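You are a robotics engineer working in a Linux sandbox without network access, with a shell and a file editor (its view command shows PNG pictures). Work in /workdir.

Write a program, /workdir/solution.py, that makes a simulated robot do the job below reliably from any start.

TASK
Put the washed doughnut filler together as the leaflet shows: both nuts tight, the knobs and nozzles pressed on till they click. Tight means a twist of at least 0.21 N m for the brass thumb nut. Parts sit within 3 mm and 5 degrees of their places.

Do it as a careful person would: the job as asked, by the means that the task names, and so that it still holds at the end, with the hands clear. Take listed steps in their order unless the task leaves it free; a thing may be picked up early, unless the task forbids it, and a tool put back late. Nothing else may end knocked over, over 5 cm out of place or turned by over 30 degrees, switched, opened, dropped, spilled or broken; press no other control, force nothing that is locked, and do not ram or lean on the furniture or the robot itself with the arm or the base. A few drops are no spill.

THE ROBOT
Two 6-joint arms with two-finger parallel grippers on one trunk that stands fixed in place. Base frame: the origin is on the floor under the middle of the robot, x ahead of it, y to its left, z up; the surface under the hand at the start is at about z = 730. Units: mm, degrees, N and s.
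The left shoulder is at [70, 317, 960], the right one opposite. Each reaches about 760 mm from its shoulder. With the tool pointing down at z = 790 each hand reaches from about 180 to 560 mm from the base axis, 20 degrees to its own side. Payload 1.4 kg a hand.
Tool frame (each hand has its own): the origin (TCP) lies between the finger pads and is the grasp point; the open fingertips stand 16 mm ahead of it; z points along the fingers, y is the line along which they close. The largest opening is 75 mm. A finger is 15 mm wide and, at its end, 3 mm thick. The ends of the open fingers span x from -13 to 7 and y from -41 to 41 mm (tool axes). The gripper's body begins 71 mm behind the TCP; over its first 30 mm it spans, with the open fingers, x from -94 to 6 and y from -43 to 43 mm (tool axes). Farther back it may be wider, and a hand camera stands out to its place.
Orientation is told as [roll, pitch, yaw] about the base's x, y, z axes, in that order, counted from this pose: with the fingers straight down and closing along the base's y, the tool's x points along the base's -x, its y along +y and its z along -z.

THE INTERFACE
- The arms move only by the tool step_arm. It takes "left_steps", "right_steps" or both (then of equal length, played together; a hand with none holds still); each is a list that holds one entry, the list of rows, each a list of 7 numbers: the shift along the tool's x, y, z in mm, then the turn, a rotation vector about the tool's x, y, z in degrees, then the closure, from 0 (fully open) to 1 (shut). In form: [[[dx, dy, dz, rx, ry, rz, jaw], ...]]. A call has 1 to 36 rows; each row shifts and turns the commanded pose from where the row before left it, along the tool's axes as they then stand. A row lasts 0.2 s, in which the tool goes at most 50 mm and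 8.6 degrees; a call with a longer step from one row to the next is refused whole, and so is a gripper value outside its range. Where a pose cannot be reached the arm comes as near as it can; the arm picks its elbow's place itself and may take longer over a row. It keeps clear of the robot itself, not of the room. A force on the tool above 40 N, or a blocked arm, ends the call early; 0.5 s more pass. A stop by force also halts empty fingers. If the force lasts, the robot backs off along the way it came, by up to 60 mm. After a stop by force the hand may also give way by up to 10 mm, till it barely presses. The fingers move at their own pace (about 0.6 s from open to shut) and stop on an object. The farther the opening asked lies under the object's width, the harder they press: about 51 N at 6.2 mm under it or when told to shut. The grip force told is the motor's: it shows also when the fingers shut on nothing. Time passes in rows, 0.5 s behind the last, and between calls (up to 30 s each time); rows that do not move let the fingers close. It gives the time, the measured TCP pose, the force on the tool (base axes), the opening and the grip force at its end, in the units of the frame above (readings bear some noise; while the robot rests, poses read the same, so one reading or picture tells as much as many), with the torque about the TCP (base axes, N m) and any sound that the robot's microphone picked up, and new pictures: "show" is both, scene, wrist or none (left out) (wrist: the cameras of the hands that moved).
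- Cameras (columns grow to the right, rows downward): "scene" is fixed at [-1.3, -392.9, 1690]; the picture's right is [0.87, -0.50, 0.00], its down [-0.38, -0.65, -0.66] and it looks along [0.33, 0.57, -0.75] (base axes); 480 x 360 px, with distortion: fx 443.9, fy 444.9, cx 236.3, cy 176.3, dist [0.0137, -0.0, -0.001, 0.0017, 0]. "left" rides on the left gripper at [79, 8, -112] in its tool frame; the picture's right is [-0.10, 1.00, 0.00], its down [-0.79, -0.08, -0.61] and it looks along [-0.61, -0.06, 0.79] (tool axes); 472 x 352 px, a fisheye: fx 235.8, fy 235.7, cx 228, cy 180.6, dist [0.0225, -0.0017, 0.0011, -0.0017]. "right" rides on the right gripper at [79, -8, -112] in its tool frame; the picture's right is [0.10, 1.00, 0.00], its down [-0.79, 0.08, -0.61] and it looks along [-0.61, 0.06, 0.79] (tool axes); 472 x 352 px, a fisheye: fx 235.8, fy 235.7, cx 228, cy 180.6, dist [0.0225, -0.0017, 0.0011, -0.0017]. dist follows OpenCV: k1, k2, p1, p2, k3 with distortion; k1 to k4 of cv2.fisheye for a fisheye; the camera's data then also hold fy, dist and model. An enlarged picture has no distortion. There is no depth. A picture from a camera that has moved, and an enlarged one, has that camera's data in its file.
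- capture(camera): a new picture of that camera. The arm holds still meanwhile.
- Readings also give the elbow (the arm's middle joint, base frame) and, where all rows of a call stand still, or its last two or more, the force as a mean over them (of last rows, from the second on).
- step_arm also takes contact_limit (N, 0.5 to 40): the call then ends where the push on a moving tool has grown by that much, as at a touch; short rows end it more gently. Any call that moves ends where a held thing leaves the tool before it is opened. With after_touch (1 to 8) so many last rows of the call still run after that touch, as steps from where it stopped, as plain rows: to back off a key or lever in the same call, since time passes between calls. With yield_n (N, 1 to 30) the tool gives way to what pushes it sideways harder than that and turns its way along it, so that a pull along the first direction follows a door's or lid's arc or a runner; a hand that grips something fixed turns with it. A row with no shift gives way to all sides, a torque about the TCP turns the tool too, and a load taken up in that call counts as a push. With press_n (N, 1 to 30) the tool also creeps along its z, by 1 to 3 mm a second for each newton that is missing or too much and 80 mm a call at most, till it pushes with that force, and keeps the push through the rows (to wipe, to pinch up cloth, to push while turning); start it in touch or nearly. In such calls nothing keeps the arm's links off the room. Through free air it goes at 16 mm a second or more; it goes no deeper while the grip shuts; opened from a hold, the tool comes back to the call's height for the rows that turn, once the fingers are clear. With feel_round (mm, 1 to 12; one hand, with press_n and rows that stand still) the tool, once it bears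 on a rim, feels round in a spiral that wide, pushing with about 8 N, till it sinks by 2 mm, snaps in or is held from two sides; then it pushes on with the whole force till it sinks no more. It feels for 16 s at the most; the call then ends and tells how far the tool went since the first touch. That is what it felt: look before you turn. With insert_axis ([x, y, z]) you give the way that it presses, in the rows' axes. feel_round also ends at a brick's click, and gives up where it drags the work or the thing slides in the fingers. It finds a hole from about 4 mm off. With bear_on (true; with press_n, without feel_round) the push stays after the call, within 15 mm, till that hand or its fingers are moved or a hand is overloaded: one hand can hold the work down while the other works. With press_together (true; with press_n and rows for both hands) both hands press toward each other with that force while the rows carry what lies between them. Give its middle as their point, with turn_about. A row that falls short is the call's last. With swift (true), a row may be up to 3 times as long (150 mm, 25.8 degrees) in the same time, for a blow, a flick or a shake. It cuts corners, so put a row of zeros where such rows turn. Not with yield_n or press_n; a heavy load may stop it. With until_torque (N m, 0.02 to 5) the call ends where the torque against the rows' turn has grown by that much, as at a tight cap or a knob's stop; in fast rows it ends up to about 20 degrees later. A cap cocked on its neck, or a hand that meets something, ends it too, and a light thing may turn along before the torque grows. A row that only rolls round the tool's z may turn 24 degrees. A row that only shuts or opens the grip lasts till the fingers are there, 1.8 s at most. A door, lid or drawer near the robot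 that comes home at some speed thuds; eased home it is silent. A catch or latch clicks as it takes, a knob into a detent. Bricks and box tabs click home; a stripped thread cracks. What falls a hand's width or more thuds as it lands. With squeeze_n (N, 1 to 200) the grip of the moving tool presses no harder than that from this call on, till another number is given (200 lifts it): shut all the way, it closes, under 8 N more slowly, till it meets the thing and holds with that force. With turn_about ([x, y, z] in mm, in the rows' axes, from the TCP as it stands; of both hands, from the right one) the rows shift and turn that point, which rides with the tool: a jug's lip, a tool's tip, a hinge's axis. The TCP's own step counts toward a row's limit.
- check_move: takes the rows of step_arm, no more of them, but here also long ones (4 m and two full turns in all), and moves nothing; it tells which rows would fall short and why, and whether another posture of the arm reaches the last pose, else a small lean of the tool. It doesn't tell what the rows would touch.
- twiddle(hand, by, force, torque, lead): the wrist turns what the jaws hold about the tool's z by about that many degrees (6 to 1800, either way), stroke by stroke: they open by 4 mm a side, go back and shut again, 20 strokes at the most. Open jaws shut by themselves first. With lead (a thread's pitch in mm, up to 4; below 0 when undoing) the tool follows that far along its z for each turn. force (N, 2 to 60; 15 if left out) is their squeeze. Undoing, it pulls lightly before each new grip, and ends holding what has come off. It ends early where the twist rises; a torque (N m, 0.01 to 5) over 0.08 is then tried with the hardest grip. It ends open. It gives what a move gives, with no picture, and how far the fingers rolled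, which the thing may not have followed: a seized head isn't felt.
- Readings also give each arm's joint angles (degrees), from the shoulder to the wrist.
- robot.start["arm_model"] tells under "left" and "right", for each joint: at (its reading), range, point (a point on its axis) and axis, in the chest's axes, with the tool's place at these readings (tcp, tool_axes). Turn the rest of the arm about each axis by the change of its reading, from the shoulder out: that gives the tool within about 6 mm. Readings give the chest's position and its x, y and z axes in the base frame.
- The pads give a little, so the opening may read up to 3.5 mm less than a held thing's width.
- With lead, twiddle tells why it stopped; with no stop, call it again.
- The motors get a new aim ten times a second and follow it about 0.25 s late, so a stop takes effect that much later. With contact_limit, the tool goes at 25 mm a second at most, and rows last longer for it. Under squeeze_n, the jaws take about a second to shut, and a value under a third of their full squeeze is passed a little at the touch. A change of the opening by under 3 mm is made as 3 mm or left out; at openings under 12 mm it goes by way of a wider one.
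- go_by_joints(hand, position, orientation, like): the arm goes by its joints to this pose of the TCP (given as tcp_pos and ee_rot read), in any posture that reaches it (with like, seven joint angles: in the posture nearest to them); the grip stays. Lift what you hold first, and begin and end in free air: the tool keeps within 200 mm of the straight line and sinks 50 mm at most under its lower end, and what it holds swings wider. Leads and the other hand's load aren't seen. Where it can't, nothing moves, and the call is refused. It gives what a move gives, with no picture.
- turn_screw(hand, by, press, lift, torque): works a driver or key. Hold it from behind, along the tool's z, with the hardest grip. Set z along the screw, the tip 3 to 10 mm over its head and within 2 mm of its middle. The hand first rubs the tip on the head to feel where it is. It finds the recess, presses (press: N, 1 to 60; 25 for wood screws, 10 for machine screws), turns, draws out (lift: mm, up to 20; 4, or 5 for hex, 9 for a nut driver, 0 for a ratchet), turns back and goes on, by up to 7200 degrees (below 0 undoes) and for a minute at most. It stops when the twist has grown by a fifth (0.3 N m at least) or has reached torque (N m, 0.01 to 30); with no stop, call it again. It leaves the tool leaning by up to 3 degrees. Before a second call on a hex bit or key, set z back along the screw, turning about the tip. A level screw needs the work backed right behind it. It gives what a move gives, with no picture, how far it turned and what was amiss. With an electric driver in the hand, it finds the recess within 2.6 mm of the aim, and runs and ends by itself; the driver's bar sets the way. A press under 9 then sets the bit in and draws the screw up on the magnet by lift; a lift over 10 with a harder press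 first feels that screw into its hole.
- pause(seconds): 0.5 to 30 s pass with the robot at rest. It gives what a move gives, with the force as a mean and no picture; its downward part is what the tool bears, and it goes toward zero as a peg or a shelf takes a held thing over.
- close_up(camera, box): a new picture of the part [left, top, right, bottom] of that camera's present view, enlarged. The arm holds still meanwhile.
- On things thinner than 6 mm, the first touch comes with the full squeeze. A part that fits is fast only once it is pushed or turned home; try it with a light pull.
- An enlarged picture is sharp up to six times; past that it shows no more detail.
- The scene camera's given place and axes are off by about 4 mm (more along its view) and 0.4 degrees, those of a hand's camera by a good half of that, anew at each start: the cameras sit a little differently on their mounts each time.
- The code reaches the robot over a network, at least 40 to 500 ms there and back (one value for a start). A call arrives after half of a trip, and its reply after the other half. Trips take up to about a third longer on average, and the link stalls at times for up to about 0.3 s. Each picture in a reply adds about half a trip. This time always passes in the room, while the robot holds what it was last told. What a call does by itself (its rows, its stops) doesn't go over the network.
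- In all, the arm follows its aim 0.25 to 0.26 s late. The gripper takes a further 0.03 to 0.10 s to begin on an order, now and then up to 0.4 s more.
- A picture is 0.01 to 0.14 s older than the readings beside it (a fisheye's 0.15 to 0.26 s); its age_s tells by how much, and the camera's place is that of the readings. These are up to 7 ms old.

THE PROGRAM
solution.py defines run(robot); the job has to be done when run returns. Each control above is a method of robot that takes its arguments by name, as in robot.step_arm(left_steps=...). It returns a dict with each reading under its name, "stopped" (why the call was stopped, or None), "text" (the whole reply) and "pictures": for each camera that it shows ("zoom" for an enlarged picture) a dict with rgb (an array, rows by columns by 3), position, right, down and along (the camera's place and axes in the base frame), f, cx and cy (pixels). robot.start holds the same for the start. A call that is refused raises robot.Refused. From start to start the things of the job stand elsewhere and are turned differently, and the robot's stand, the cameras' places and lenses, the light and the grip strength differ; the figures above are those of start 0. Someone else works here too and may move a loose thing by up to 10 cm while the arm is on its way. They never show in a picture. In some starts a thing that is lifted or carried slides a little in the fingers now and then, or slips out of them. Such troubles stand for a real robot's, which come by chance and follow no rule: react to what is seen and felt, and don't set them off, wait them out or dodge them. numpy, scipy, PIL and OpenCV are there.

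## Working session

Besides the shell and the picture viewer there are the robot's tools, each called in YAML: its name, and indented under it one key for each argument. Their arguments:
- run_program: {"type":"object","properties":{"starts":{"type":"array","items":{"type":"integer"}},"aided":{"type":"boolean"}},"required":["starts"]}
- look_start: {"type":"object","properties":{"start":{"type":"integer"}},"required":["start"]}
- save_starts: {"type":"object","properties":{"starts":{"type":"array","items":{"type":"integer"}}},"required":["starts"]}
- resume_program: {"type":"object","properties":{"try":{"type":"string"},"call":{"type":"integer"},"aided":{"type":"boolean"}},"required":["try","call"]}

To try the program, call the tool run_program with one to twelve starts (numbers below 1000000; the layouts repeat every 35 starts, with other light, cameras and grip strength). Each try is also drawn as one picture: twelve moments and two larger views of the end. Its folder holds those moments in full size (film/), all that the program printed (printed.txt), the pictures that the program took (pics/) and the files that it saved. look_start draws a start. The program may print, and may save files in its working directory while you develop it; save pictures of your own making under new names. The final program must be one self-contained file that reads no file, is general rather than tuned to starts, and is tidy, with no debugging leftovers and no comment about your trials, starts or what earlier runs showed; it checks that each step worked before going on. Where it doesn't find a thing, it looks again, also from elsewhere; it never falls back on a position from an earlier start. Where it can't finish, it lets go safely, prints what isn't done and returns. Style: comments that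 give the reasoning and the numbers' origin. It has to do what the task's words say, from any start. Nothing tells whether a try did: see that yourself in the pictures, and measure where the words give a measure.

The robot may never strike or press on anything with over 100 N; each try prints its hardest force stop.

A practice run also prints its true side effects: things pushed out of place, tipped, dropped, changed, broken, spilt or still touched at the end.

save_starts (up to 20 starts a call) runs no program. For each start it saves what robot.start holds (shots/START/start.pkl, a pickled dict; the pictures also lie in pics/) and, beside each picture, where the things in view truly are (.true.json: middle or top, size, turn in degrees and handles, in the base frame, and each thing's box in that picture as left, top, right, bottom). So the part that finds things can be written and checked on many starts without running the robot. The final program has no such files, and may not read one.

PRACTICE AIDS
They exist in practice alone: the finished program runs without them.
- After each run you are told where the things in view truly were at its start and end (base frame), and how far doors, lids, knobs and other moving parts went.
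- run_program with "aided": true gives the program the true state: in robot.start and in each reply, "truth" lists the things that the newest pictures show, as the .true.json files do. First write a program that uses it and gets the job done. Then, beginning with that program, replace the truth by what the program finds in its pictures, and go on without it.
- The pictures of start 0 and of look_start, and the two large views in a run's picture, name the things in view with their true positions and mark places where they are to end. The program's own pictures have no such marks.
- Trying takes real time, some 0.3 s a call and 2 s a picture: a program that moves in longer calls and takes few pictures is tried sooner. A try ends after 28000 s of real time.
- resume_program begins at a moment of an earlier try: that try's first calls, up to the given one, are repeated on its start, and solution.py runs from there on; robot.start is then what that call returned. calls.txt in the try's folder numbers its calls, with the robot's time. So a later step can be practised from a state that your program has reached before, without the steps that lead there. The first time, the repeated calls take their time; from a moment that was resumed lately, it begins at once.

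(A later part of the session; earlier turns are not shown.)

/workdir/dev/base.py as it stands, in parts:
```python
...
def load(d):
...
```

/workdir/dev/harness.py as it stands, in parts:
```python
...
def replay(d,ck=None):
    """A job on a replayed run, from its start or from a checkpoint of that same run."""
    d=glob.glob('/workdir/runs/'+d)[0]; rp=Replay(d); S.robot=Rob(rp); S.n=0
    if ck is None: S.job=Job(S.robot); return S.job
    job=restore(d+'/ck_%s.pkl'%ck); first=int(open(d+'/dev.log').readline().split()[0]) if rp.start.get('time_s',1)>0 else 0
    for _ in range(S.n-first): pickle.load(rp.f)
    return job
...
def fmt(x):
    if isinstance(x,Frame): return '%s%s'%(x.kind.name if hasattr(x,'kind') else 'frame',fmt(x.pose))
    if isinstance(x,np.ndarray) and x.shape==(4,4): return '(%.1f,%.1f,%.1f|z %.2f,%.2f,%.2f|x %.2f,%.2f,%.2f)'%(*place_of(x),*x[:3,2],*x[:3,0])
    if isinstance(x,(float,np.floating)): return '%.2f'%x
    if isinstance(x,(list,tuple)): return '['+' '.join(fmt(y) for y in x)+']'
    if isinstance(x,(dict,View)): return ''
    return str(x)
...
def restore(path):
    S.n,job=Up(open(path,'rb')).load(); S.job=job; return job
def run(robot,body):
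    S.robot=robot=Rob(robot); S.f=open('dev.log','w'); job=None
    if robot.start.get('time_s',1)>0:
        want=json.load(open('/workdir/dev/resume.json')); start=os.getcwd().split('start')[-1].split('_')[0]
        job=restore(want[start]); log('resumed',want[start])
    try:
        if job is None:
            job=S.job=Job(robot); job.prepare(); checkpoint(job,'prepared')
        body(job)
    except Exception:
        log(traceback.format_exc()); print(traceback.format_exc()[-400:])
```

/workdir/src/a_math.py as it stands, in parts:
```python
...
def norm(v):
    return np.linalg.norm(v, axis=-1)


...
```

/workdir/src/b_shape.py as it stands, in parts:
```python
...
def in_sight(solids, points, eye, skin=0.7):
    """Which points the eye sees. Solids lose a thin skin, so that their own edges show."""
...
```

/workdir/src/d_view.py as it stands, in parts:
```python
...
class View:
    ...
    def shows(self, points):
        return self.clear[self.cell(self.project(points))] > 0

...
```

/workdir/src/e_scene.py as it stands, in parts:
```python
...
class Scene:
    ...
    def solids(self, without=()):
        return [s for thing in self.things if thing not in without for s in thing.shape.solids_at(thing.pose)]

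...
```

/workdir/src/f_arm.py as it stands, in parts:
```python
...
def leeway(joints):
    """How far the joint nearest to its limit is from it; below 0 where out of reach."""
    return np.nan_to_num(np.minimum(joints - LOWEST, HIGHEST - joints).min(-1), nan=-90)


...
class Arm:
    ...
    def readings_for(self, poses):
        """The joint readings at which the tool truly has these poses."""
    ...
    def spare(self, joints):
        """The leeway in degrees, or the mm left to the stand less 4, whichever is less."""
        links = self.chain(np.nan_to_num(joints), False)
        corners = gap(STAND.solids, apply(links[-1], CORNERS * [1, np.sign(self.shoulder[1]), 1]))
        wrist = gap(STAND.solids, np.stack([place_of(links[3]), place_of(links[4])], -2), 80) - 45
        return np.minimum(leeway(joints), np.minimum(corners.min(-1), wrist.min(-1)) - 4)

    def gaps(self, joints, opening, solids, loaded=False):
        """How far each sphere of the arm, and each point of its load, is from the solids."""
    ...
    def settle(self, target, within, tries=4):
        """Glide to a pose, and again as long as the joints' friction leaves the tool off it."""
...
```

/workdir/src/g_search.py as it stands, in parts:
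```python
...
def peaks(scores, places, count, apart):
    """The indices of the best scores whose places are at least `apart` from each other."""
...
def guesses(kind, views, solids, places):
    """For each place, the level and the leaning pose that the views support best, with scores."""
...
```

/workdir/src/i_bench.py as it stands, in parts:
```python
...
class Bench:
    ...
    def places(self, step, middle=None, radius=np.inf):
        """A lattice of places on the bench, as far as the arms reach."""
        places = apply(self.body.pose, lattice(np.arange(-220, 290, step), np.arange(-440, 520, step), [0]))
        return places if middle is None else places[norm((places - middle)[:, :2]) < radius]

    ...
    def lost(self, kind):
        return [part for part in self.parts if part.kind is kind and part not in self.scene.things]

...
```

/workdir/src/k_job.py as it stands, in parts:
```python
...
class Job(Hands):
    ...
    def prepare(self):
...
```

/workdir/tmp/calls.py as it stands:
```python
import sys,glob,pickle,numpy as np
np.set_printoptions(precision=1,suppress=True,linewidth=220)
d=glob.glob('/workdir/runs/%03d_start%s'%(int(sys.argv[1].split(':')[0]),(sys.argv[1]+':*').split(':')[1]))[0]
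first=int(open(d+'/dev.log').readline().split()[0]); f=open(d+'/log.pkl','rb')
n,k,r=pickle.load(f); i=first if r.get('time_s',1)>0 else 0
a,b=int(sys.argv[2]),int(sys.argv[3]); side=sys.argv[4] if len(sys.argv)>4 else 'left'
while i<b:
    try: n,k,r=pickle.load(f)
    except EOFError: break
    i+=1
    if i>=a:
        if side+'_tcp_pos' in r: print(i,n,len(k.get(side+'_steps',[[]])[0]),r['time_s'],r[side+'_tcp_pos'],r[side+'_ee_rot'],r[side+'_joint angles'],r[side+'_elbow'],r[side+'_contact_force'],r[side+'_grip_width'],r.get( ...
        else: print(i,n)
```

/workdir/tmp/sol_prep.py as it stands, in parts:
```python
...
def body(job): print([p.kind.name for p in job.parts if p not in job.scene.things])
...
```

run_program:
  starts: [0,1,5,6,7,8,9,10,11,12,13,16]

```text
start 0: the program ran to its end; ended at 93 s after 41 calls; force stops 0; side effects: none; picture: runs/036_start0/film.png
truly, at the start (base frame, mm): red valve ball middle [333.0, 684.0, 739.0], turned 103.0 degrees; steel barrel middle [405.0, 674.0, 760.0], turned 5.0 degrees; white piston middle [451.0, 578.0, 796.0], turned -92.0 degrees; steel barrel middle [541.0, 325.0, 760.0], turned 101.0 degrees; white piston middle [449.0, 523.0, 796.0], turned -92.0 degrees; red valve ball middle [497.0, 623.0, 739.0], turned -59.0 degrees; steel barrel middle [283.0, 666.0, 760.0], turned 23.0 degrees; white piston middle [448.0, 468.0, 796.0], turned -92.0 degrees; grey clamp plate middle [405.0, -45.0, 760.0], turned 0.0 degrees; red press bar middle [405.0, -113.0, 760.0], turned 0.0 degrees; black knob middle [286.0, 583.0, 763.0], turned -92.0 degrees; white nozzle middle [312.0, 29.0, 750.0], turned -90.0 degrees; black knob middle [284.0, 528.0, 762.0], turned -92.0 degrees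; white nozzle middle [312.0, 84.0, 750.0], turned -90.0 degrees; black knob middle [283.0, 473.0, 762.0], turned -92.0 degrees; white nozzle middle [447.0, 83.0, 750.0], turned -90.0 degrees
truly, at the end (base frame, mm): red valve ball middle [333.0, 684.0, 739.0], turned 103.0 degrees; steel barrel middle [405.0, 674.0, 760.0], turned 5.0 degrees; white piston middle [451.0, 578.0, 796.0], turned -92.0 degrees; steel barrel middle [541.0, 325.0, 760.0], turned 101.0 degrees; white piston middle [449.0, 523.0, 796.0], turned -92.0 degrees; steel barrel middle [283.0, 666.0, 760.0], turned 23.0 degrees; white piston middle [448.0, 468.0, 796.0], turned -92.0 degrees; grey clamp plate middle [405.0, -45.0, 760.0], turned 0.0 degrees; red press bar middle [405.0, -113.0, 760.0], turned 0.0 degrees; black knob middle [286.0, 583.0, 763.0], turned -92.0 degrees; white nozzle middle [312.0, 29.0, 750.0], turned -90.0 degrees; black knob middle [284.0, 528.0, 762.0], turned -92.0 degrees; white nozzle middle [312.0, 84.0, 750.0], turned -90.0 degrees; black knob middle [283.0, 473.0, 762.0], turned -92.0 degrees; white nozzle middle [447.0, 83.0, 750.0], turned -90.0 degrees; brass thumb nut middle [556.0, 114.0, 738.0], turned -160.0 degrees
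 ~~~~~~~~~~^^^^^^^^^^^^^^^^^^^^^^^^^^^^^^^^^^^^^^^^
  File "/workdir/src/f_arm.py", line 232, in steer
    self.play(np.transpose([np.interp(marks, way, angles) for angles in aims.T]), **options)
    ~~~~~~~~~^^^^^^^^^^^^^^^^^^^^^^^^^^^^^^^^^^^^^^^^^^^^^^^^^^^^^^^^^^^^^^^^^^^^^^^^^^^^^^^
  File "/workdir/src/f_arm.py", line 206, in play
    raise Mishap(stopped)
harness.Mishap: the arm fell short

start 1: the program ran to its end; ended at 76 s after 38 calls; force stops 0; side effects: none; picture: runs/036_start1/film.png
truly, at the start (base frame, mm): red valve ball middle [467.0, 643.0, 739.0], turned 25.0 degrees; steel barrel middle [617.0, 417.0, 760.0], turned -18.0 degrees; white piston middle [481.0, 581.0, 796.0], turned -89.0 degrees; red valve ball middle [310.0, 324.0, 739.0], turned -107.0 degrees; steel barrel middle [308.0, 380.0, 747.0], turned -179.0 degrees; white piston middle [482.0, 526.0, 796.0], turned -89.0 degrees; red valve ball middle [586.0, 562.0, 739.0], turned -28.0 degrees; steel barrel middle [553.0, 672.0, 760.0], turned 25.0 degrees; white piston middle [483.0, 471.0, 796.0], turned -89.0 degrees; grey clamp plate middle [388.0, -16.0, 760.0], turned -2.0 degrees; red press bar middle [385.0, -83.0, 760.0], turned -2.0 degrees; black knob middle [316.0, 579.0, 762.0], turned -89.0 degrees; white nozzle middle [298.0, 62.0, 750.0], turned -92.0 degrees; black knob middle [317.0, 524.0, 762.0], turned -89.0 degrees; white nozzle middle [300.0, 117.0, 750.0], turned -92.0 degrees; black knob middle [318.0, 469.0, 762.0], turned -89.0 degrees
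truly, at the end (base frame, mm): red valve ball middle [467.0, 643.0, 739.0], turned 25.0 degrees; steel barrel middle [617.0, 417.0, 760.0], turned -18.0 degrees; white piston middle [481.0, 581.0, 796.0], turned -89.0 degrees; red valve ball middle [310.0, 324.0, 739.0], turned -107.0 degrees; steel barrel middle [308.0, 380.0, 747.0], turned -179.0 degrees; white piston middle [482.0, 526.0, 796.0], turned -89.0 degrees; red valve ball middle [586.0, 562.0, 739.0], turned -28.0 degrees; steel barrel middle [553.0, 672.0, 760.0], turned 25.0 degrees; white piston middle [483.0, 471.0, 796.0], turned -89.0 degrees; grey clamp plate middle [388.0, -16.0, 760.0], turned -2.0 degrees; red press bar middle [385.0, -83.0, 760.0], turned -2.0 degrees; black knob middle [316.0, 579.0, 762.0], turned -89.0 degrees; white nozzle middle [298.0, 62.0, 750.0], turned -92.0 degrees; black knob middle [317.0, 524.0, 762.0], turned -89.0 degrees; white nozzle middle [300.0, 117.0, 750.0], turned -92.0 degrees; black knob middle [318.0, 469.0, 762.0], turned -89.0 degrees
^^^^^^^^^^^^^^^^^^
  File "/workdir/src/i_bench.py", line 148, in inspect
    arm.travel(poses[np.argmax(merit - norm(place_of(poses) - place_of(arm.hand.pose)) / 3000)])
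    ~~~~~~~~~~^^^^^^^^^^^^^^^^^^^^^^^^^^^^^^^^^^^^^^^^^^^^^^^^^^^^^^^^^^^^^^^^^^^^^^^^^^^^^^^^^^
  File "/workdir/src/f_arm.py", line 301, in travel
    raise Mishap("there is no clear way")
harness.Mishap: there is no clear way

start 5: the program ran to its end; ended at 161 s after 59 calls; force stops 0; side effects: none; picture: runs/036_start5/film.png
truly, at the start (base frame, mm): red valve ball middle [272.0, 668.0, 739.0], turned -127.0 degrees; steel barrel middle [541.0, 656.0, 760.0], turned 116.0 degrees; white piston middle [520.0, 585.0, 796.0], turned -90.0 degrees; red valve ball middle [252.0, 505.0, 739.0], turned -47.0 degrees; steel barrel middle [383.0, 429.0, 761.0], turned 65.0 degrees; white piston middle [520.0, 530.0, 796.0], turned -90.0 degrees; red valve ball middle [306.0, 320.0, 739.0], turned 94.0 degrees; steel barrel middle [431.0, 663.0, 760.0], turned -139.0 degrees; white piston middle [520.0, 475.0, 796.0], turned -90.0 degrees; grey clamp plate middle [396.0, -67.0, 760.0], turned -5.0 degrees; red press bar middle [390.0, -134.0, 760.0], turned -5.0 degrees; black knob middle [355.0, 585.0, 763.0], turned -90.0 degrees; white nozzle middle [309.0, 15.0, 750.0], turned -95.0 degrees; black knob middle [355.0, 530.0, 762.0], turned -90.0 degrees; white nozzle middle [314.0, 70.0, 750.0], turned -95.0 degrees; black knob middle [355.0, 475.0, 762.0], turned -90.0 degrees
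truly, at the end (base frame, mm): red valve ball middle [272.0, 668.0, 739.0], turned -127.0 degrees; steel barrel middle [541.0, 656.0, 760.0], turned 116.0 degrees; white piston middle [520.0, 585.0, 796.0], turned -90.0 degrees; red valve ball middle [252.0, 505.0, 739.0], turned -47.0 degrees; steel barrel middle [383.0, 429.0, 761.0], turned 65.0 degrees; white piston middle [520.0, 530.0, 796.0], turned -90.0 degrees; red valve ball middle [306.0, 320.0, 739.0], turned 94.0 degrees; steel barrel middle [431.0, 663.0, 760.0], turned -139.0 degrees; white piston middle [520.0, 475.0, 796.0], turned -90.0 degrees; grey clamp plate middle [396.0, -67.0, 760.0], turned -5.0 degrees; red press bar middle [390.0, -134.0, 760.0], turned -5.0 degrees; black knob middle [355.0, 585.0, 763.0], turned -90.0 degrees; white nozzle middle [309.0, 15.0, 750.0], turned -95.0 degrees; black knob middle [355.0, 530.0, 762.0], turned -90.0 degrees; white nozzle middle [314.0, 70.0, 750.0], turned -95.0 degrees; black knob middle [355.0, 475.0, 762.0], turned -90.0 degrees
[]

start 6: the program ran to its end; ended at 117 s after 56 calls; force stops 0; side effects: none; picture: runs/036_start6/film.png
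truly, at the start (base frame, mm): red valve ball middle [307.0, 415.0, 739.0], turned -102.0 degrees; steel barrel middle [260.0, 313.0, 760.0], turned 135.0 degrees; white piston middle [520.0, 585.0, 796.0], turned -90.0 degrees; red valve ball middle [374.0, 347.0, 739.0], turned -147.0 degrees; steel barrel middle [334.0, 253.0, 760.0], turned 120.0 degrees; white piston middle [520.0, 530.0, 796.0], turned -90.0 degrees; red valve ball middle [247.0, 464.0, 739.0], turned -54.0 degrees; steel barrel middle [591.0, 494.0, 760.0], turned -51.0 degrees; white piston middle [520.0, 475.0, 796.0], turned -90.0 degrees; grey clamp plate middle [482.0, -37.0, 760.0], turned 12.0 degrees; red press bar middle [496.0, -103.0, 760.0], turned 12.0 degrees; black knob middle [355.0, 585.0, 763.0], turned -90.0 degrees; white nozzle middle [375.0, 16.0, 750.0], turned -78.0 degrees; black knob middle [355.0, 530.0, 762.0], turned -90.0 degrees; white nozzle middle [364.0, 70.0, 750.0], turned -78.0 degrees; black knob middle [355.0, 475.0, 762.0], turned -90.0 degrees
truly, at the end (base frame, mm): red valve ball middle [307.0, 415.0, 739.0], turned -102.0 degrees; steel barrel middle [260.0, 313.0, 760.0], turned 135.0 degrees; white piston middle [520.0, 585.0, 796.0], turned -90.0 degrees; red valve ball middle [374.0, 347.0, 739.0], turned -147.0 degrees; steel barrel middle [331.0, 203.0, 760.0], turned 120.0 degrees; white piston middle [520.0, 530.0, 796.0], turned -90.0 degrees; red valve ball middle [247.0, 464.0, 739.0], turned -54.0 degrees; steel barrel middle [591.0, 494.0, 760.0], turned -51.0 degrees; white piston middle [520.0, 475.0, 796.0], turned -90.0 degrees; grey clamp plate middle [482.0, -37.0, 760.0], turned 12.0 degrees; red press bar middle [496.0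, -103.0, 760.0], turned 12.0 degrees; black knob middle [355.0, 585.0, 763.0], turned -90.0 degrees; white nozzle middle [375.0, 16.0, 750.0], turned -78.0 degrees; black knob middle [355.0, 530.0, 762.0], turned -90.0 degrees; white nozzle middle [364.0, 70.0, 750.0], turned -78.0 degrees; black knob middle [355.0, 475.0, 762.0], turned -90.0 degrees
['nut']

start 7: the program ran to its end; ended at 148 s after 56 calls; force stops 0; side effects: none; picture: runs/036_start7/film.png
truly, at the start (base frame, mm): red valve ball middle [360.0, 233.0, 739.0], turned -17.0 degrees; steel barrel middle [347.0, 302.0, 760.0], turned 48.0 degrees; white piston middle [563.0, 505.0, 796.0], turned -104.0 degrees; red valve ball middle [320.0, 211.0, 739.0], turned -47.0 degrees; steel barrel middle [665.0, 452.0, 748.0], turned -105.0 degrees; white piston middle [550.0, 452.0, 796.0], turned -104.0 degrees; red valve ball middle [249.0, 396.0, 739.0], turned 85.0 degrees; steel barrel middle [610.0, 168.0, 760.0], turned 7.0 degrees; white piston middle [537.0, 398.0, 796.0], turned -104.0 degrees; grey clamp plate middle [419.0, -81.0, 760.0], turned -1.0 degrees; red press bar middle [417.0, -149.0, 760.0], turned -1.0 degrees; black knob middle [403.0, 545.0, 763.0], turned -104.0 degrees; white nozzle middle [326.0, -6.0, 750.0], turned -91.0 degrees; black knob middle [390.0, 492.0, 762.0], turned -104.0 degrees; white nozzle middle [327.0, 49.0, 750.0], turned -91.0 degrees; black knob middle [377.0, 439.0, 762.0], turned -104.0 degrees
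truly, at the end (base frame, mm): red valve ball middle [360.0, 233.0, 739.0], turned -17.0 degrees; steel barrel middle [347.0, 302.0, 760.0], turned 48.0 degrees; white piston middle [563.0, 505.0, 796.0], turned -104.0 degrees; red valve ball middle [320.0, 211.0, 739.0], turned -47.0 degrees; steel barrel middle [665.0, 452.0, 748.0], turned -105.0 degrees; white piston middle [550.0, 452.0, 796.0], turned -104.0 degrees; red valve ball middle [249.0, 396.0, 739.0], turned 85.0 degrees; steel barrel middle [610.0, 168.0, 760.0], turned 7.0 degrees; white piston middle [537.0, 398.0, 796.0], turned -104.0 degrees; grey clamp plate middle [419.0, -81.0, 760.0], turned -1.0 degrees; red press bar middle [417.0, -149.0, 760.0], turned -1.0 degrees; black knob middle [403.0, 545.0, 763.0], turned -104.0 degrees; white nozzle middle [326.0, -6.0, 750.0], turned -91.0 degrees; black knob middle [390.0, 492.0, 762.0], turned -104.0 degrees; white nozzle middle [327.0, 49.0, 750.0], turned -91.0 degrees; black knob middle [377.0, 439.0, 762.0], turned -104.0 degrees
['barrel', 'barrel']

start 8: the program ran to its end; ended at 120 s after 53 calls; force stops 0; side effects: none; picture: runs/036_start8/film.png
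truly, at the start (base frame, mm): red valve ball middle [351.0, 617.0, 739.0], turned 5.0 degrees; steel barrel middle [176.0, 563.0, 760.0], turned 98.0 degrees; white piston middle [470.0, 535.0, 796.0], turned -90.0 degrees; red valve ball middle [219.0, 338.0, 739.0], turned 30.0 degrees; steel barrel middle [536.0, 360.0, 760.0], turned -101.0 degrees; white piston middle [470.0, 480.0, 796.0], turned -90.0 degrees; red valve ball middle [181.0, 515.0, 739.0], turned 127.0 degrees; steel barrel middle [287.0, 239.0, 760.0], turned 30.0 degrees; white piston middle [470.0, 425.0, 796.0], turned -90.0 degrees; grey clamp plate middle [341.0, -108.0, 760.0], turned -1.0 degrees; red press bar middle [340.0, -176.0, 760.0], turned -1.0 degrees; black knob middle [305.0, 535.0, 763.0], turned -90.0 degrees; white nozzle middle [249.0, -33.0, 750.0], turned -91.0 degrees; black knob middle [305.0, 480.0, 762.0], turned -90.0 degrees; white nozzle middle [249.0, 22.0, 750.0], turned -91.0 degrees; black knob middle [305.0, 425.0, 762.0], turned -90.0 degrees
truly, at the end (base frame, mm): red valve ball middle [351.0, 617.0, 739.0], turned 5.0 degrees; steel barrel middle [176.0, 563.0, 760.0], turned 98.0 degrees; white piston middle [470.0, 535.0, 796.0], turned -90.0 degrees; red valve ball middle [219.0, 338.0, 739.0], turned 30.0 degrees; steel barrel middle [536.0, 360.0, 760.0], turned -101.0 degrees; white piston middle [470.0, 480.0, 796.0], turned -90.0 degrees; red valve ball middle [181.0, 515.0, 739.0], turned 127.0 degrees; steel barrel middle [287.0, 239.0, 760.0], turned 30.0 degrees; white piston middle [470.0, 425.0, 796.0], turned -90.0 degrees; grey clamp plate middle [341.0, -108.0, 760.0], turned -1.0 degrees; red press bar middle [340.0, -176.0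, 760.0], turned -1.0 degrees; black knob middle [305.0, 535.0, 763.0], turned -90.0 degrees; white nozzle middle [249.0, -33.0, 750.0], turned -91.0 degrees; black knob middle [305.0, 480.0, 762.0], turned -90.0 degrees; white nozzle middle [249.0, 22.0, 750.0], turned -91.0 degrees; black knob middle [305.0, 425.0, 762.0], turned -90.0 degrees
[]

start 9: the program ran to its end; ended at 67 s after 36 calls; force stops 0; side effects: none; picture: runs/036_start9/film.png
truly, at the start (base frame, mm): red valve ball middle [348.0, 436.0, 739.0], turned -8.0 degrees; steel barrel middle [336.0, 306.0, 760.0], turned 28.0 degrees; white piston middle [513.0, 598.0, 796.0], turned -86.0 degrees; red valve ball middle [488.0, 439.0, 739.0], turned 38.0 degrees; steel barrel middle [288.0, 371.0, 760.0], turned 170.0 degrees; white piston middle [516.0, 544.0, 796.0], turned -86.0 degrees; red valve ball middle [284.0, 280.0, 739.0], turned -53.0 degrees; steel barrel middle [612.0, 451.0, 760.0], turned -40.0 degrees; white piston middle [520.0, 489.0, 796.0], turned -86.0 degrees; grey clamp plate middle [465.0, -35.0, 760.0], turned -1.0 degrees; red press bar middle [464.0, -103.0, 760.0], turned -1.0 degrees; black knob middle [348.0, 588.0, 763.0], turned -86.0 degrees; white nozzle middle [373.0, 40.0, 750.0], turned -91.0 degrees; black knob middle [352.0, 533.0, 762.0], turned -86.0 degrees; white nozzle middle [374.0, 95.0, 750.0], turned -91.0 degrees; black knob middle [355.0, 478.0, 762.0], turned -86.0 degrees
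truly, at the end (base frame, mm): steel barrel middle [336.0, 306.0, 760.0], turned 28.0 degrees; white piston middle [513.0, 598.0, 796.0], turned -86.0 degrees; red valve ball middle [488.0, 439.0, 739.0], turned 38.0 degrees; steel barrel middle [288.0, 371.0, 760.0], turned 170.0 degrees; white piston middle [516.0, 544.0, 796.0], turned -86.0 degrees; red valve ball middle [284.0, 280.0, 739.0], turned -53.0 degrees; steel barrel middle [612.0, 451.0, 760.0], turned -40.0 degrees; white piston middle [520.0, 489.0, 796.0], turned -86.0 degrees; grey clamp plate middle [465.0, -35.0, 760.0], turned -1.0 degrees; red press bar middle [464.0, -103.0, 760.0], turned -1.0 degrees; black knob middle [348.0, 588.0, 763.0], turned -86.0 degrees; white nozzle middle [373.0, 40.0, 750.0], turned -91.0 degrees; black knob middle [352.0, 533.0, 762.0], turned -86.0 degrees; white nozzle middle [374.0, 95.0, 750.0], turned -91.0 degrees; black knob middle [355.0, 478.0, 762.0], turned -86.0 degrees; white nozzle middle [509.0, 93.0, 750.0], turned -91.0 degrees
^^^^^^^^^^^^^^^^^^
  File "/workdir/src/i_bench.py", line 148, in inspect
    arm.travel(poses[np.argmax(merit - norm(place_of(poses) - place_of(arm.hand.pose)) / 3000)])
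    ~~~~~~~~~~^^^^^^^^^^^^^^^^^^^^^^^^^^^^^^^^^^^^^^^^^^^^^^^^^^^^^^^^^^^^^^^^^^^^^^^^^^^^^^^^^^
  File "/workdir/src/f_arm.py", line 301, in travel
    raise Mishap("there is no clear way")
harness.Mishap: there is no clear way

start 10: the program ran to its end; ended at 151 s after 51 calls; force stops 0; side effects: none; picture: runs/036_start10/film.png
truly, at the start (base frame, mm): red valve ball middle [358.0, 683.0, 739.0], turned -47.0 degrees; steel barrel middle [424.0, 411.0, 766.0], turned 70.0 degrees; white piston middle [425.0, 566.0, 796.0], turned -94.0 degrees; red valve ball middle [259.0, 257.0, 739.0], turned -178.0 degrees; steel barrel middle [483.0, 443.0, 760.0], turned -24.0 degrees; white piston middle [422.0, 511.0, 796.0], turned -94.0 degrees; steel barrel middle [270.0, 168.0, 760.0], turned 123.0 degrees; white piston middle [418.0, 456.0, 796.0], turned -94.0 degrees; grey clamp plate middle [323.0, -38.0, 760.0], turned -5.0 degrees; red press bar middle [317.0, -106.0, 760.0], turned -5.0 degrees; black knob middle [261.0, 577.0, 763.0], turned -94.0 degrees; white nozzle middle [236.0, 44.0, 750.0], turned -95.0 degrees; black knob middle [257.0, 522.0, 762.0], turned -94.0 degrees; white nozzle middle [241.0, 99.0, 750.0], turned -95.0 degrees; black knob middle [253.0, 467.0, 762.0], turned -94.0 degrees; white nozzle middle [375.0, 87.0, 750.0], turned -95.0 degrees
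truly, at the end (base frame, mm): red valve ball middle [358.0, 683.0, 739.0], turned -47.0 degrees; steel barrel middle [424.0, 411.0, 766.0], turned 70.0 degrees; white piston middle [425.0, 566.0, 796.0], turned -94.0 degrees; red valve ball middle [259.0, 257.0, 739.0], turned -178.0 degrees; steel barrel middle [483.0, 443.0, 760.0], turned -24.0 degrees; steel barrel middle [270.0, 168.0, 760.0], turned 123.0 degrees; grey clamp plate middle [323.0, -38.0, 760.0], turned -5.0 degrees; red press bar middle [317.0, -106.0, 760.0], turned -5.0 degrees; black knob middle [261.0, 577.0, 763.0], turned -94.0 degrees; white nozzle middle [236.0, 44.0, 750.0], turned -95.0 degrees; black knob middle [257.0, 522.0, 762.0], turned -94.0 degrees; white nozzle middle [241.0, 99.0, 750.0], turned -95.0 degrees; black knob middle [253.0, 467.0, 762.0], turned -94.0 degrees; white nozzle middle [375.0, 87.0, 750.0], turned -95.0 degrees; brass thumb nut middle [313.0, 30.0, 750.0], turned 9.0 degrees; brass thumb nut middle [513.0, 126.0, 738.0], turned -118.0 degrees
[]

start 11: the program ran to its end; ended at 141 s after 55 calls; force stops 0; side effects: none; picture: runs/036_start11/film.png
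truly, at the start (base frame, mm): red valve ball middle [613.0, 484.0, 739.0], turned -72.0 degrees; steel barrel middle [266.0, 592.0, 760.0], turned 176.0 degrees; white piston middle [530.0, 528.0, 796.0], turned -93.0 degrees; red valve ball middle [229.0, 413.0, 739.0], turned -26.0 degrees; steel barrel middle [575.0, 234.0, 760.0], turned 31.0 degrees; white piston middle [527.0, 473.0, 796.0], turned -93.0 degrees; red valve ball middle [301.0, 110.0, 739.0], turned -33.0 degrees; steel barrel middle [286.0, 328.0, 760.0], turned -73.0 degrees; white piston middle [524.0, 418.0, 796.0], turned -93.0 degrees; grey clamp plate middle [375.0, -91.0, 760.0], turned 4.0 degrees; red press bar middle [380.0, -159.0, 760.0], turned 4.0 degrees; black knob middle [365.0, 535.0, 763.0], turned -93.0 degrees; white nozzle middle [276.0, -25.0, 750.0], turned -86.0 degrees; black knob middle [362.0, 481.0, 762.0], turned -93.0 degrees; white nozzle middle [272.0, 30.0, 750.0], turned -86.0 degrees; black knob middle [360.0, 426.0, 762.0], turned -93.0 degrees
truly, at the end (base frame, mm): red valve ball middle [613.0, 484.0, 739.0], turned -72.0 degrees; steel barrel middle [266.0, 592.0, 760.0], turned 176.0 degrees; white piston middle [530.0, 528.0, 796.0], turned -93.0 degrees; red valve ball middle [229.0, 413.0, 739.0], turned -26.0 degrees; steel barrel middle [575.0, 234.0, 760.0], turned 31.0 degrees; white piston middle [527.0, 473.0, 796.0], turned -93.0 degrees; red valve ball middle [301.0, 110.0, 739.0], turned -33.0 degrees; steel barrel middle [286.0, 328.0, 760.0], turned -73.0 degrees; white piston middle [524.0, 418.0, 796.0], turned -93.0 degrees; grey clamp plate middle [375.0, -91.0, 760.0], turned 4.0 degrees; red press bar middle [380.0, -159.0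, 760.0], turned 4.0 degrees; black knob middle [365.0, 535.0, 763.0], turned -93.0 degrees; white nozzle middle [276.0, -25.0, 750.0], turned -86.0 degrees; black knob middle [362.0, 481.0, 762.0], turned -93.0 degrees; white nozzle middle [272.0, 30.0, 750.0], turned -86.0 degrees; black knob middle [360.0, 426.0, 762.0], turned -93.0 degrees
[]

start 12: the program ran to its end; ended at 126 s after 51 calls; force stops 0; side effects: none; picture: runs/036_start12/film.png
truly, at the start (base frame, mm): red valve ball middle [519.0, 427.0, 739.0], turned -169.0 degrees; steel barrel middle [367.0, 662.0, 760.0], turned -32.0 degrees; white piston middle [470.0, 611.0, 796.0], turned -87.0 degrees; red valve ball middle [265.0, 383.0, 739.0], turned 82.0 degrees; steel barrel middle [323.0, 442.0, 760.0], turned 84.0 degrees; white piston middle [473.0, 556.0, 796.0], turned -87.0 degrees; red valve ball middle [563.0, 634.0, 739.0], turned 114.0 degrees; steel barrel middle [386.0, 496.0, 776.0], turned -87.0 degrees; white piston middle [476.0, 501.0, 796.0], turned -87.0 degrees; grey clamp plate middle [484.0, -58.0, 760.0], turned 7.0 degrees; red press bar middle [492.0, -125.0, 760.0], turned 7.0 degrees; black knob middle [306.0, 602.0, 763.0], turned -87.0 degrees; white nozzle middle [382.0, 4.0, 750.0], turned -83.0 degrees; black knob middle [309.0, 547.0, 762.0], turned -87.0 degrees; white nozzle middle [375.0, 59.0, 750.0], turned -83.0 degrees; black knob middle [312.0, 492.0, 762.0], turned -87.0 degrees
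truly, at the end (base frame, mm): red valve ball middle [519.0, 427.0, 739.0], turned -169.0 degrees; steel barrel middle [367.0, 662.0, 760.0], turned -32.0 degrees; white piston middle [470.0, 611.0, 796.0], turned -87.0 degrees; red valve ball middle [265.0, 383.0, 739.0], turned 82.0 degrees; steel barrel middle [323.0, 442.0, 760.0], turned 84.0 degrees; white piston middle [473.0, 556.0, 796.0], turned -87.0 degrees; red valve ball middle [563.0, 634.0, 739.0], turned 114.0 degrees; steel barrel middle [386.0, 496.0, 776.0], turned -87.0 degrees; white piston middle [476.0, 501.0, 796.0], turned -87.0 degrees; grey clamp plate middle [484.0, -58.0, 760.0], turned 7.0 degrees; red press bar middle [492.0, -125.0, 760.0], turned 7.0 degrees; black knob middle [306.0, 602.0, 763.0], turned -87.0 degrees; white nozzle middle [382.0, 4.0, 750.0], turned -83.0 degrees; black knob middle [309.0, 547.0, 762.0], turned -87.0 degrees; white nozzle middle [375.0, 59.0, 750.0], turned -83.0 degrees; black knob middle [312.0, 492.0, 762.0], turned -87.0 degrees
[]

start 13: the program ran to its end; ended at 121 s after 54 calls; force stops 0; side effects: none; picture: runs/036_start13/film.png
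truly, at the start (base frame, mm): red valve ball middle [577.0, 500.0, 739.0], turned -162.0 degrees; steel barrel middle [437.0, 427.0, 760.0], turned -29.0 degrees; white piston middle [520.0, 585.0, 796.0], turned -90.0 degrees; red valve ball middle [258.0, 352.0, 739.0], turned 122.0 degrees; steel barrel middle [516.0, 651.0, 760.0], turned -159.0 degrees; white piston middle [520.0, 530.0, 796.0], turned -90.0 degrees; steel barrel middle [273.0, 415.0, 760.0], turned 79.0 degrees; white piston middle [520.0, 475.0, 796.0], turned -90.0 degrees; grey clamp plate middle [402.0, -13.0, 760.0], turned 0.0 degrees; red press bar middle [402.0, -81.0, 760.0], turned 0.0 degrees; black knob middle [355.0, 585.0, 763.0], turned -90.0 degrees; white nozzle middle [308.0, 61.0, 750.0], turned -90.0 degrees; black knob middle [355.0, 530.0, 762.0], turned -90.0 degrees; white nozzle middle [308.0, 116.0, 750.0], turned -90.0 degrees; black knob middle [355.0, 475.0, 762.0], turned -90.0 degrees; white nozzle middle [443.0, 116.0, 750.0], turned -90.0 degrees
truly, at the end (base frame, mm): red valve ball middle [577.0, 500.0, 739.0], turned -162.0 degrees; steel barrel middle [437.0, 427.0, 760.0], turned -29.0 degrees; white piston middle [520.0, 585.0, 796.0], turned -90.0 degrees; red valve ball middle [258.0, 352.0, 739.0], turned 122.0 degrees; white piston middle [520.0, 530.0, 796.0], turned -90.0 degrees; red valve ball middle [600.0, 397.0, 739.0], turned -83.0 degrees; steel barrel middle [273.0, 415.0, 760.0], turned 79.0 degrees; white piston middle [520.0, 475.0, 796.0], turned -90.0 degrees; grey clamp plate middle [402.0, -13.0, 760.0], turned 0.0 degrees; red press bar middle [402.0, -81.0, 760.0], turned 0.0 degrees; black knob middle [355.0, 585.0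, 763.0], turned -90.0 degrees; white nozzle middle [308.0, 61.0, 750.0], turned -90.0 degrees; black knob middle [355.0, 530.0, 762.0], turned -90.0 degrees; white nozzle middle [308.0, 116.0, 750.0], turned -90.0 degrees; black knob middle [355.0, 475.0, 762.0], turned -90.0 degrees; white nozzle middle [443.0, 116.0, 750.0], turned -90.0 degrees
[]

start 16: the program ran to its end; ended at 106 s after 52 calls; force stops 0; side effects: none; picture: runs/036_start16/film.png
truly, at the start (base frame, mm): steel barrel middle [376.0, 647.0, 760.0], turned -117.0 degrees; white piston middle [520.0, 585.0, 796.0], turned -90.0 degrees; red valve ball middle [390.0, 421.0, 739.0], turned 94.0 degrees; steel barrel middle [240.0, 364.0, 760.0], turned -163.0 degrees; white piston middle [520.0, 530.0, 796.0], turned -90.0 degrees; red valve ball middle [273.0, 184.0, 739.0], turned -4.0 degrees; steel barrel middle [612.0, 336.0, 760.0], turned -153.0 degrees; white piston middle [520.0, 475.0, 796.0], turned -90.0 degrees; grey clamp plate middle [433.0, -44.0, 760.0], turned -11.0 degrees; red press bar middle [420.0, -111.0, 760.0], turned -11.0 degrees; black knob middle [355.0, 585.0, 763.0], turned -90.0 degrees; white nozzle middle [355.0, 46.0, 750.0], turned -101.0 degrees; black knob middle [355.0, 530.0, 762.0], turned -90.0 degrees; white nozzle middle [365.0, 100.0, 750.0], turned -101.0 degrees; black knob middle [355.0, 475.0, 762.0], turned -90.0 degrees; white nozzle middle [498.0, 75.0, 750.0], turned -101.0 degrees
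truly, at the end (base frame, mm): red valve ball middle [582.0, 499.0, 739.0], turned 85.0 degrees; steel barrel middle [376.0, 647.0, 760.0], turned -117.0 degrees; white piston middle [520.0, 585.0, 796.0], turned -90.0 degrees; red valve ball middle [390.0, 421.0, 739.0], turned 94.0 degrees; steel barrel middle [240.0, 364.0, 760.0], turned -163.0 degrees; white piston middle [520.0, 530.0, 796.0], turned -90.0 degrees; red valve ball middle [273.0, 184.0, 739.0], turned -4.0 degrees; steel barrel middle [612.0, 336.0, 760.0], turned -153.0 degrees; white piston middle [520.0, 475.0, 796.0], turned -90.0 degrees; grey clamp plate middle [433.0, -44.0, 760.0], turned -11.0 degrees; red press bar middle [420.0, -111.0, 760.0], turned -11.0 degrees; black knob middle [355.0, 585.0, 763.0], turned -90.0 degrees; white nozzle middle [355.0, 46.0, 750.0], turned -101.0 degrees; black knob middle [355.0, 530.0, 762.0], turned -90.0 degrees; white nozzle middle [365.0, 100.0, 750.0], turned -101.0 degrees; black knob middle [355.0, 475.0, 762.0], turned -90.0 degrees
['nut']
```

```bash
cd /workdir; for s in 6 16 7; do echo "== $s"; W=120 ./lg 36 $s | grep -e inspect -e scan | cut -c 19- | sed 's/|z.*//' | tr '\n' ';'; echo; done; for s in 0 1 9; do echo "== $s";  ./lg 36 $s | grep -B2 Traceback | cut -c1-200 | head -2; done; python tmp/calls.py 36:0 41 41;  python tmp/calls.py 36:1 36 36; python tmp/calls.py 36:9 34 34; python - <<'E'
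import pickle
f=open('/workdir/runs/036_start0/log.pkl','rb')
L=[]
while True:
    try: L.append(pickle.load(f))
    except EOFError: break
print(L[-2][2]['text'][:600])
E
```

```text
== 6
 scan 737 10 0.02 0.01; inspect ball [0.43] (247.1,463.3,739.8; inspect ball [0.54] (307.3,413.7,739.6; inspect ball [0.44] (374.6,343.5,739.2; inspect nut [0.50 0.50 0.36 0.13] (276.1,185.7,738.2; inspect nut [0.06 0.01 0.02 0.03] (592.2,240.3,744.6; inspect barrel [0.31 0.34] (333.5,249.6,760.2; inspect barrel [0.33 0.33] (259.4,310.3,760.6; inspect barrel [0.34 0.17 0.35 0.02] (593.2,490.9,760.3; scan 723 0 0.01 0.01; inspect nut [0.11 0.05 0.05 0.01] (582.5,237.6,744.4;
== 16
 scan 739 11 0.03 0.02; inspect ball [0.34] (270.4,187.3,739.2; inspect ball [0.39] (581.6,505.4,739.5; inspect ball [0.47] (388.8,425.8,739.2; inspect nut [0.52 0.52 0.52 0.12] (619.9,254.1,737.4; inspect barrel [0.27 0.27] (612.5,341.9,759.9; inspect barrel [0.32 0.12 0.04 0.00] (373.5,653.4,759.0; inspect barrel [0.34 0.37] (238.1,367.9,761.6; scan 721 0 0.03 0.02;
== 7
 scan 727 10 0.04 0.03; inspect ball [0.26] (359.1,217.8,739.2; inspect ball [0.51] (318.3,195.5,739.5; inspect ball [0.33] (251.1,384.7,739.0; inspect nut [0.55 0.55 0.55 0.55] (539.7,1.4,749.6; inspect nut [0.13 0.03] (570.3,230.7,738.2; inspect nut [0.01 0.00] (559.4,-4.7,744.7; inspect barrel [0.37 0.45] (347.1,288.1,760.4; inspect barrel [0.00 0.00 0.00 0.00] (375.4,-91.1,757.5; scan 718 0 0.03 0.03; inspect nut [0.58 0.58 0.58 0.39] (575.2,222.7,738.0;
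== 0
  39   86  17  105 inspect nut [0.52 0.52 0.13 0.14] (556.0,116.9,737.8|z 0.01,-0.01,1.00|x 1.00,-0.00,-0.01)
  40   92  18  108   call step_arm left hand out of reach, approached as far as the arm can: row 10 (row 10: the arm would meet the robot's body; short by 10.0 mm and 1.0 degrees) F=[0.7, -0
== 1
  35   68  13   87 inspect ball [0.45] (592.7,559.9,739.5|z 0.00,-0.00,1.00|x 1.00,-0.00,-0.00)
  38   76  14   97 inspect ball [0.50] (316.5,320.7,739.3|z 0.00,0.00,1.00|x 1.00,0.00,-0.00)
== 9
  33   63  13   84 inspect ball [0.41] (482.8,435.7,739.3|z 0.00,0.00,1.00|x 1.00,-0.00,-0.00)
  36   67  14   90 inspect ball [0.39] (276.9,279.0,739.0|z -0.00,0.00,1.00|x 1.00,0.00,0.00)
41 go_by_joints 0 92.8 [216.5, 125.3, 865.3] [26.5, -9.6, -123.7] [60.3, -23.9, 0.0, 155.2, 20.9, 93.8, -62.0] [16.9, 375.9, 1201.0] [0.7, 0.5, 0.1] 75.0  
36 step_arm 27 75.7 [271.2, 341.8, 857.9] [27.5, -5.9, -61.9] [7.1, -25.8, 0.0, 158.5, 21.4, 101.0, -56.0] [-34.1, 312.0, 1198.0] [0.4, 0.5, -0.2] 75.0  
34 step_arm 12 66.7 [277.4, 236.7, 860.0] [-28.3, -8.9, 58.8] [1.7, -26.1, 0.0, 158.5, 18.6, 83.4, 59.9] [-36.2, 303.1, 1197.0] [2.5, 1.3, 1.0] 75.0  
time_s: 91.7
left_tcp_pos: [216.4, 125.1, 865.4]
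left_ee_rot: [26.5, -9.6, -123.7]
left_contact_force: [0.7, -0.8, 0.0]
left_wrist_torque: [0.04, 0.03, -0.03]
left_grip_width: 75.0
left_finger_force: 0.1
left_joint angles: [60.4, -23.9, 0.0, 155.2, 20.9, 93.8, -62.0]
left_elbow: [16.9, 375.9, 1201.0]
left hand out of reach, approached as far as the arm can: row 10 (row 10: the arm would meet the robot's body; short by 10.0 mm and 1.0 degrees)
right_tcp_pos: [298.4, -410.8, 1001.3]
right_ee_rot: [-0.1, -0.5, -25.1]
right_contact_force: [1.0, -0.2, -0.4]
right_wrist_torque: [0.01, -0.01, -0.01]
```

```bash
cd /workdir && cat > tmp/t6.py <<'E'
import sys; sys.path.insert(0,'/workdir/dev')
import harness as H
from harness import *
H.note=lambda *a:None
job=replay('036_start'+sys.argv[1])
tr=Arm.travel
def travel(self,t):
    try: tr(self,t)
    except Mishap:
        a,b=self.joints,self.readings_for(t); print(a,b,fmt(t))
        j=np.linspace(a,b,12); g=self.gaps(j,75,self.scene.solids()); print(self.spare(j),leeway(j),g.min(1),g.argmin(1),g.shape); raise
Arm.travel=travel
try: job.prepare()
except Mishap as e: print(e)
E
python tmp/t6.py 1 & python tmp/t6.py 9; wait
```

```text
[ -1.66 -26.17  68.51 -71.21  -6.62  59.92] [-27.78   9.89  34.48 -34.57  -1.51 -66.33] (269.2,232.0,860.0|z -0.20,0.06,-0.98|x 0.06,1.00,0.05)
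[12.49 15.59 18.68  3.82 -6.08  1.64  7.72 26.   26.   26.   26.   26.  ] [12.49 15.59 18.68 21.77 24.87 27.96 31.06 34.15 37.24 35.23 31.9  28.57] [20. 20. 20. 20. 20. 20. 20. 20. 20. 20. 20. 20.] [105 105 105 105 105 105 105 105 105 105 105 105] (12, 114)
there is no clear way
[ -7.12 -25.84  68.51 -68.64  11.06 -55.89] [-16.41 -24.92  68.12 -68.45  -4.6   65.08] (246.6,183.4,860.0|z 0.40,-0.25,-0.88|x -0.71,-0.70,-0.12)
[ 12.49  12.53  12.56  -0.39 -12.42 -13.88 -13.96 -12.52   1.95  12.81  12.85  12.88] [12.49 12.53 12.56 12.6  12.63 12.67 12.71 12.74 12.78 12.81 12.85 12.88] [20. 20. 20. 20. 20. 20. 20. 20. 20. 20. 20. 20.] [105 105 105 105 105 105 105 105 105 105 105 105] (12, 114)
there is no clear way
```

```bash
cd /workdir && cat tmp/sh.py; ls runs/036_start6/ov runs/036_start16/ov runs/036_start7/ov | tr '\n' ' '
```

```text
import sys,glob,cv2,numpy as np
# sh.py run first last [cols] [scale]
run=glob.glob('/workdir/runs/%03d_start%s'%(int(sys.argv[1].split(':')[0]),(sys.argv[1].split(':')+['*'])[1]))[0]
sel=sys.argv[2]
fs=sorted(glob.glob(run+'/ov/*.jpg'))
def keep(f):
    b=f.split('/')[-1][:-4]; n=int(b[:4])
    if sel=='i': return b.endswith('i')
    for p in sel.split(','):
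        a=p.split('-')
        if int(a[0])<=n<=int(a[-1]): return True
fs=[f for f in fs if keep(f)]
cols=int(sys.argv[3]) if len(sys.argv)>3 else 3; w=int(sys.argv[4]) if len(sys.argv)>4 else 500
ims=[]
for f in fs:
    im=cv2.imread(f); s=w/im.shape[1]; im=cv2.resize(im,None,fx=s,fy=s,interpolation=cv2.INTER_AREA); im=cv2.convertScaleAbs(im,alpha=1.25)
    cv2.putText(im,f.split('/')[-1][:-4],(4,16),0,.55,(0,255,255),2); ims.append(im)
h=max(i.shape[0] for i in ims); ims=[np.pad(i,((0,h-i.shape[0]),(0,w-i.shape[1]),(0,0))) for i in ims]
while len(ims)%cols: ims.append(ims[0]*0)
cv2.imwrite('/workdir/tmp/s.png',np.vstack([np.hstack(ims[i:i+cols]) for i in range(0,len(ims),cols)]))
runs/036_start16/ov: 0007.jpg 0009.jpg 0011.jpg 0013.jpg 0015.jpg 0017.jpg 0019.jpg 0021.jpg 0023.jpg 0025.jpg 0027.jpg 0029.jpg 0031.jpg 0033.jpg 0034i.jpg 0036.jpg 0037i.jpg 0039.jpg 0040i.jpg 0042.jpg 0043i.jpg 0045.jpg 0046i.jpg 0048.jpg 0049i.jpg 0051.jpg 0052i.jpg  runs/036_start6/ov: 0007.jpg 0009.jpg 0011.jpg 0013.jpg 0015.jpg 0017.jpg 0019.jpg 0021.jpg 0023.jpg 0025.jpg 0027.jpg 0029.jpg 0031.jpg 0032i.jpg 0034.jpg 0035i.jpg 0037.jpg 0038i.jpg 0040.jpg 0041i.jpg 0043.jpg 0044i.jpg 0046.jpg 0047i.jpg 0049.jpg 0050i.jpg 0052.jpg 0053i.jpg 0055.jpg 0056i.jpg  runs/036_start7/ov: 0007.jpg 0009.jpg 0011.jpg 0013.jpg 0015.jpg 0017.jpg 0019.jpg 0021.jpg 0023.jpg 0025.jpg 0027.jpg 0029.jpg 0031.jpg 0032i.jpg 0034.jpg 0035i.jpg 0037.jpg 0038i.jpg 0040.jpg 0041i.jpg 0043.jpg 0044i.jpg 0046.jpg 0047i.jpg 0049.jpg 0050i.jpg 0052.jpg 0053i.jpg 0055.jpg 0056i.jpg 
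```

```bash
cd /workdir && python - <<'E'
import cv2,numpy as np
fs=['036_start6/ov/0043.jpg','036_start6/ov/0044i.jpg','036_start6/ov/0056i.jpg','036_start7/ov/0046.jpg','036_start7/ov/0043.jpg','036_start7/ov/0055.jpg']
ims=[]
for f in fs:
    im=cv2.imread('runs/'+f); im=cv2.resize(im,None,fx=360/im.shape[0],fy=360/im.shape[0],interpolation=cv2.INTER_AREA); ims.append(np.pad(cv2.convertScaleAbs(im,alpha=1.25),((0,0),(0,484-im.shape[1]),(0,0))))
cv2.imwrite('tmp/s.png',np.vstack([np.hstack(ims[:3]),np.hstack(ims[3:])]))
E
```

```text
(no output)
```

View /workdir/tmp/s.png

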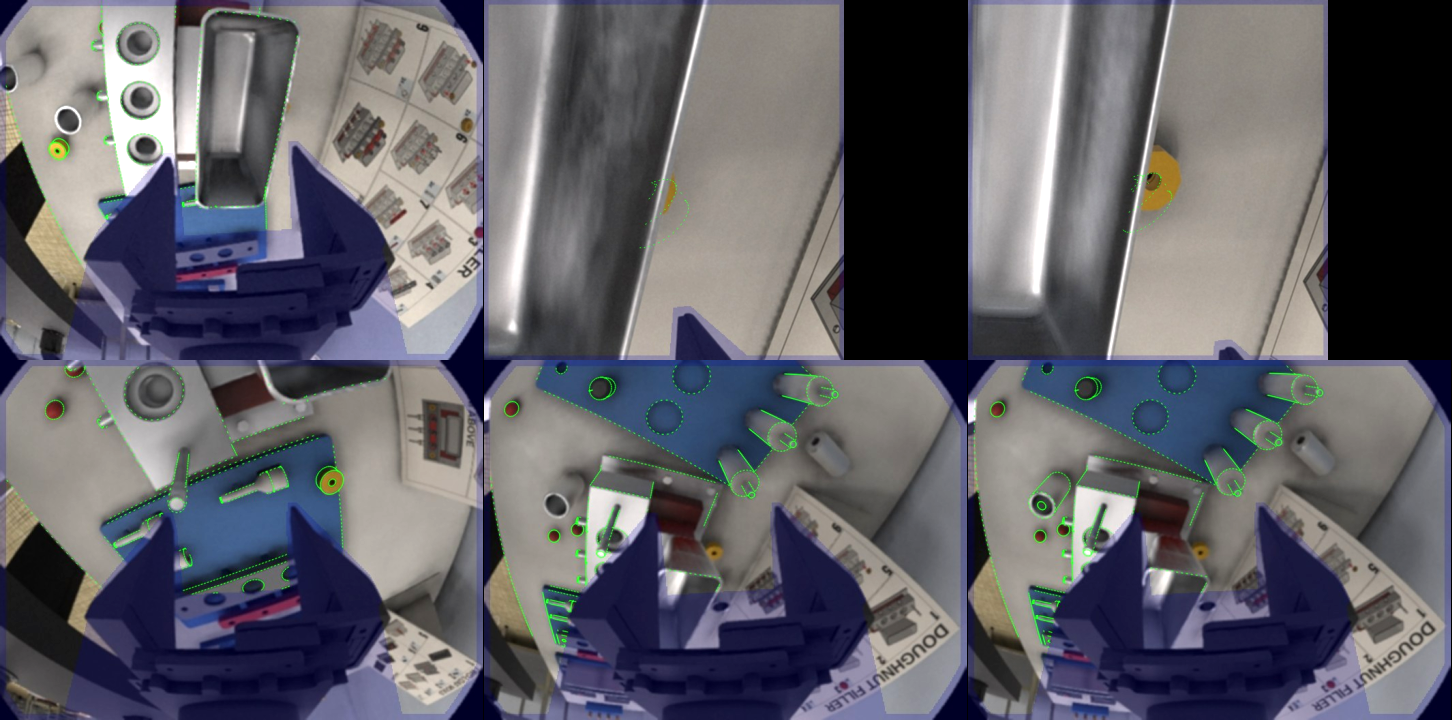

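```bash
cd /workdir && cat > tmp/t6.py <<'E'
import sys; sys.path.insert(0,'/workdir/dev')
import harness as H
from harness import *
job=restore('/workdir/runs/036_start7/ck_prepared.pkl'); sc=job.scene
print(fmt(job.body.pose),fmt(job.deep_tray.pose),len(job.views))
for v in job.views: v.pose=v.camera.pose
part=job.lost(BARREL)[0]
for mid in [(665,440,730),(610,155,730)]:
    pl=job.places(4,np.array(mid),40)
    scores,poses=guesses(BARREL,job.views,sc.solids(),pl)
    i=scores[0].argmax(); print(scores.max(1),fmt(poses[0,i]))
    print(settle(sc,part,poses[0,i],LEVEL,job.views),fmt(part.pose))
    m=np.array(mid)+25*Z
    print([(int(norm(v.eye-m)),int(in_sight(sc.solids(),m,v.eye))) for v in job.views if v.shows(m)])
pl=job.places(4); scores,poses=guesses(BARREL,job.views,sc.solids(),pl)
print([(round(scores[:,i].max(),2),pl[i,:2].round()) for i in peaks(scores.max(0)-.1,pl,10,25)])
E
python tmp/t6.py
```

```text
(423.0,208.0,729.9|z 0.00,0.00,1.00|x 1.00,-0.02,-0.00) (395.3,476.4,730.0|z -0.00,-0.00,1.00|x 0.96,-0.27,0.00) 22
[0.35 0.  ] (672.6,429.8,748.0|z -0.97,0.26,0.00|x -0.00,0.00,-1.00)
0.28890409285254065 (671.0,429.0,748.4|z -0.96,0.28,0.01|x -0.01,0.00,-1.00)
[(519, 1), (594, 1), (401, 1), (347, 1), (503, 0), (346, 1), (348, 1)]
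[0.34 0.2 ] (609.4,143.3,760.0|z 0.00,0.00,1.00|x 1.00,0.00,0.00)
0.34104014911759944 (607.8,145.3,760.2|z 0.00,0.00,1.00|x 1.00,0.00,-0.00)
[(532, 0), (436, 0), (413, 0), (359, 1), (424, 0), (409, 1), (391, 0), (368, 0), (431, 1), (366, 0), (431, 1)]
[(np.float64(0.45), array([404., -92.])), (np.float64(0.45), array([324., -90.])), (np.float64(0.43), array([487., -98.])), (np.float64(0.42), array([443., -97.])), (np.float64(0.41), array([376., -91.])), (np.float64(0.39), array([365., -27.])), (np.float64(0.37), array([477., 303.])), (np.float64(0.37), array([539., 209.])), (np.float64(0.36), array([481., -30.])), (np.float64(0.36), array([397., -27.]))]
```

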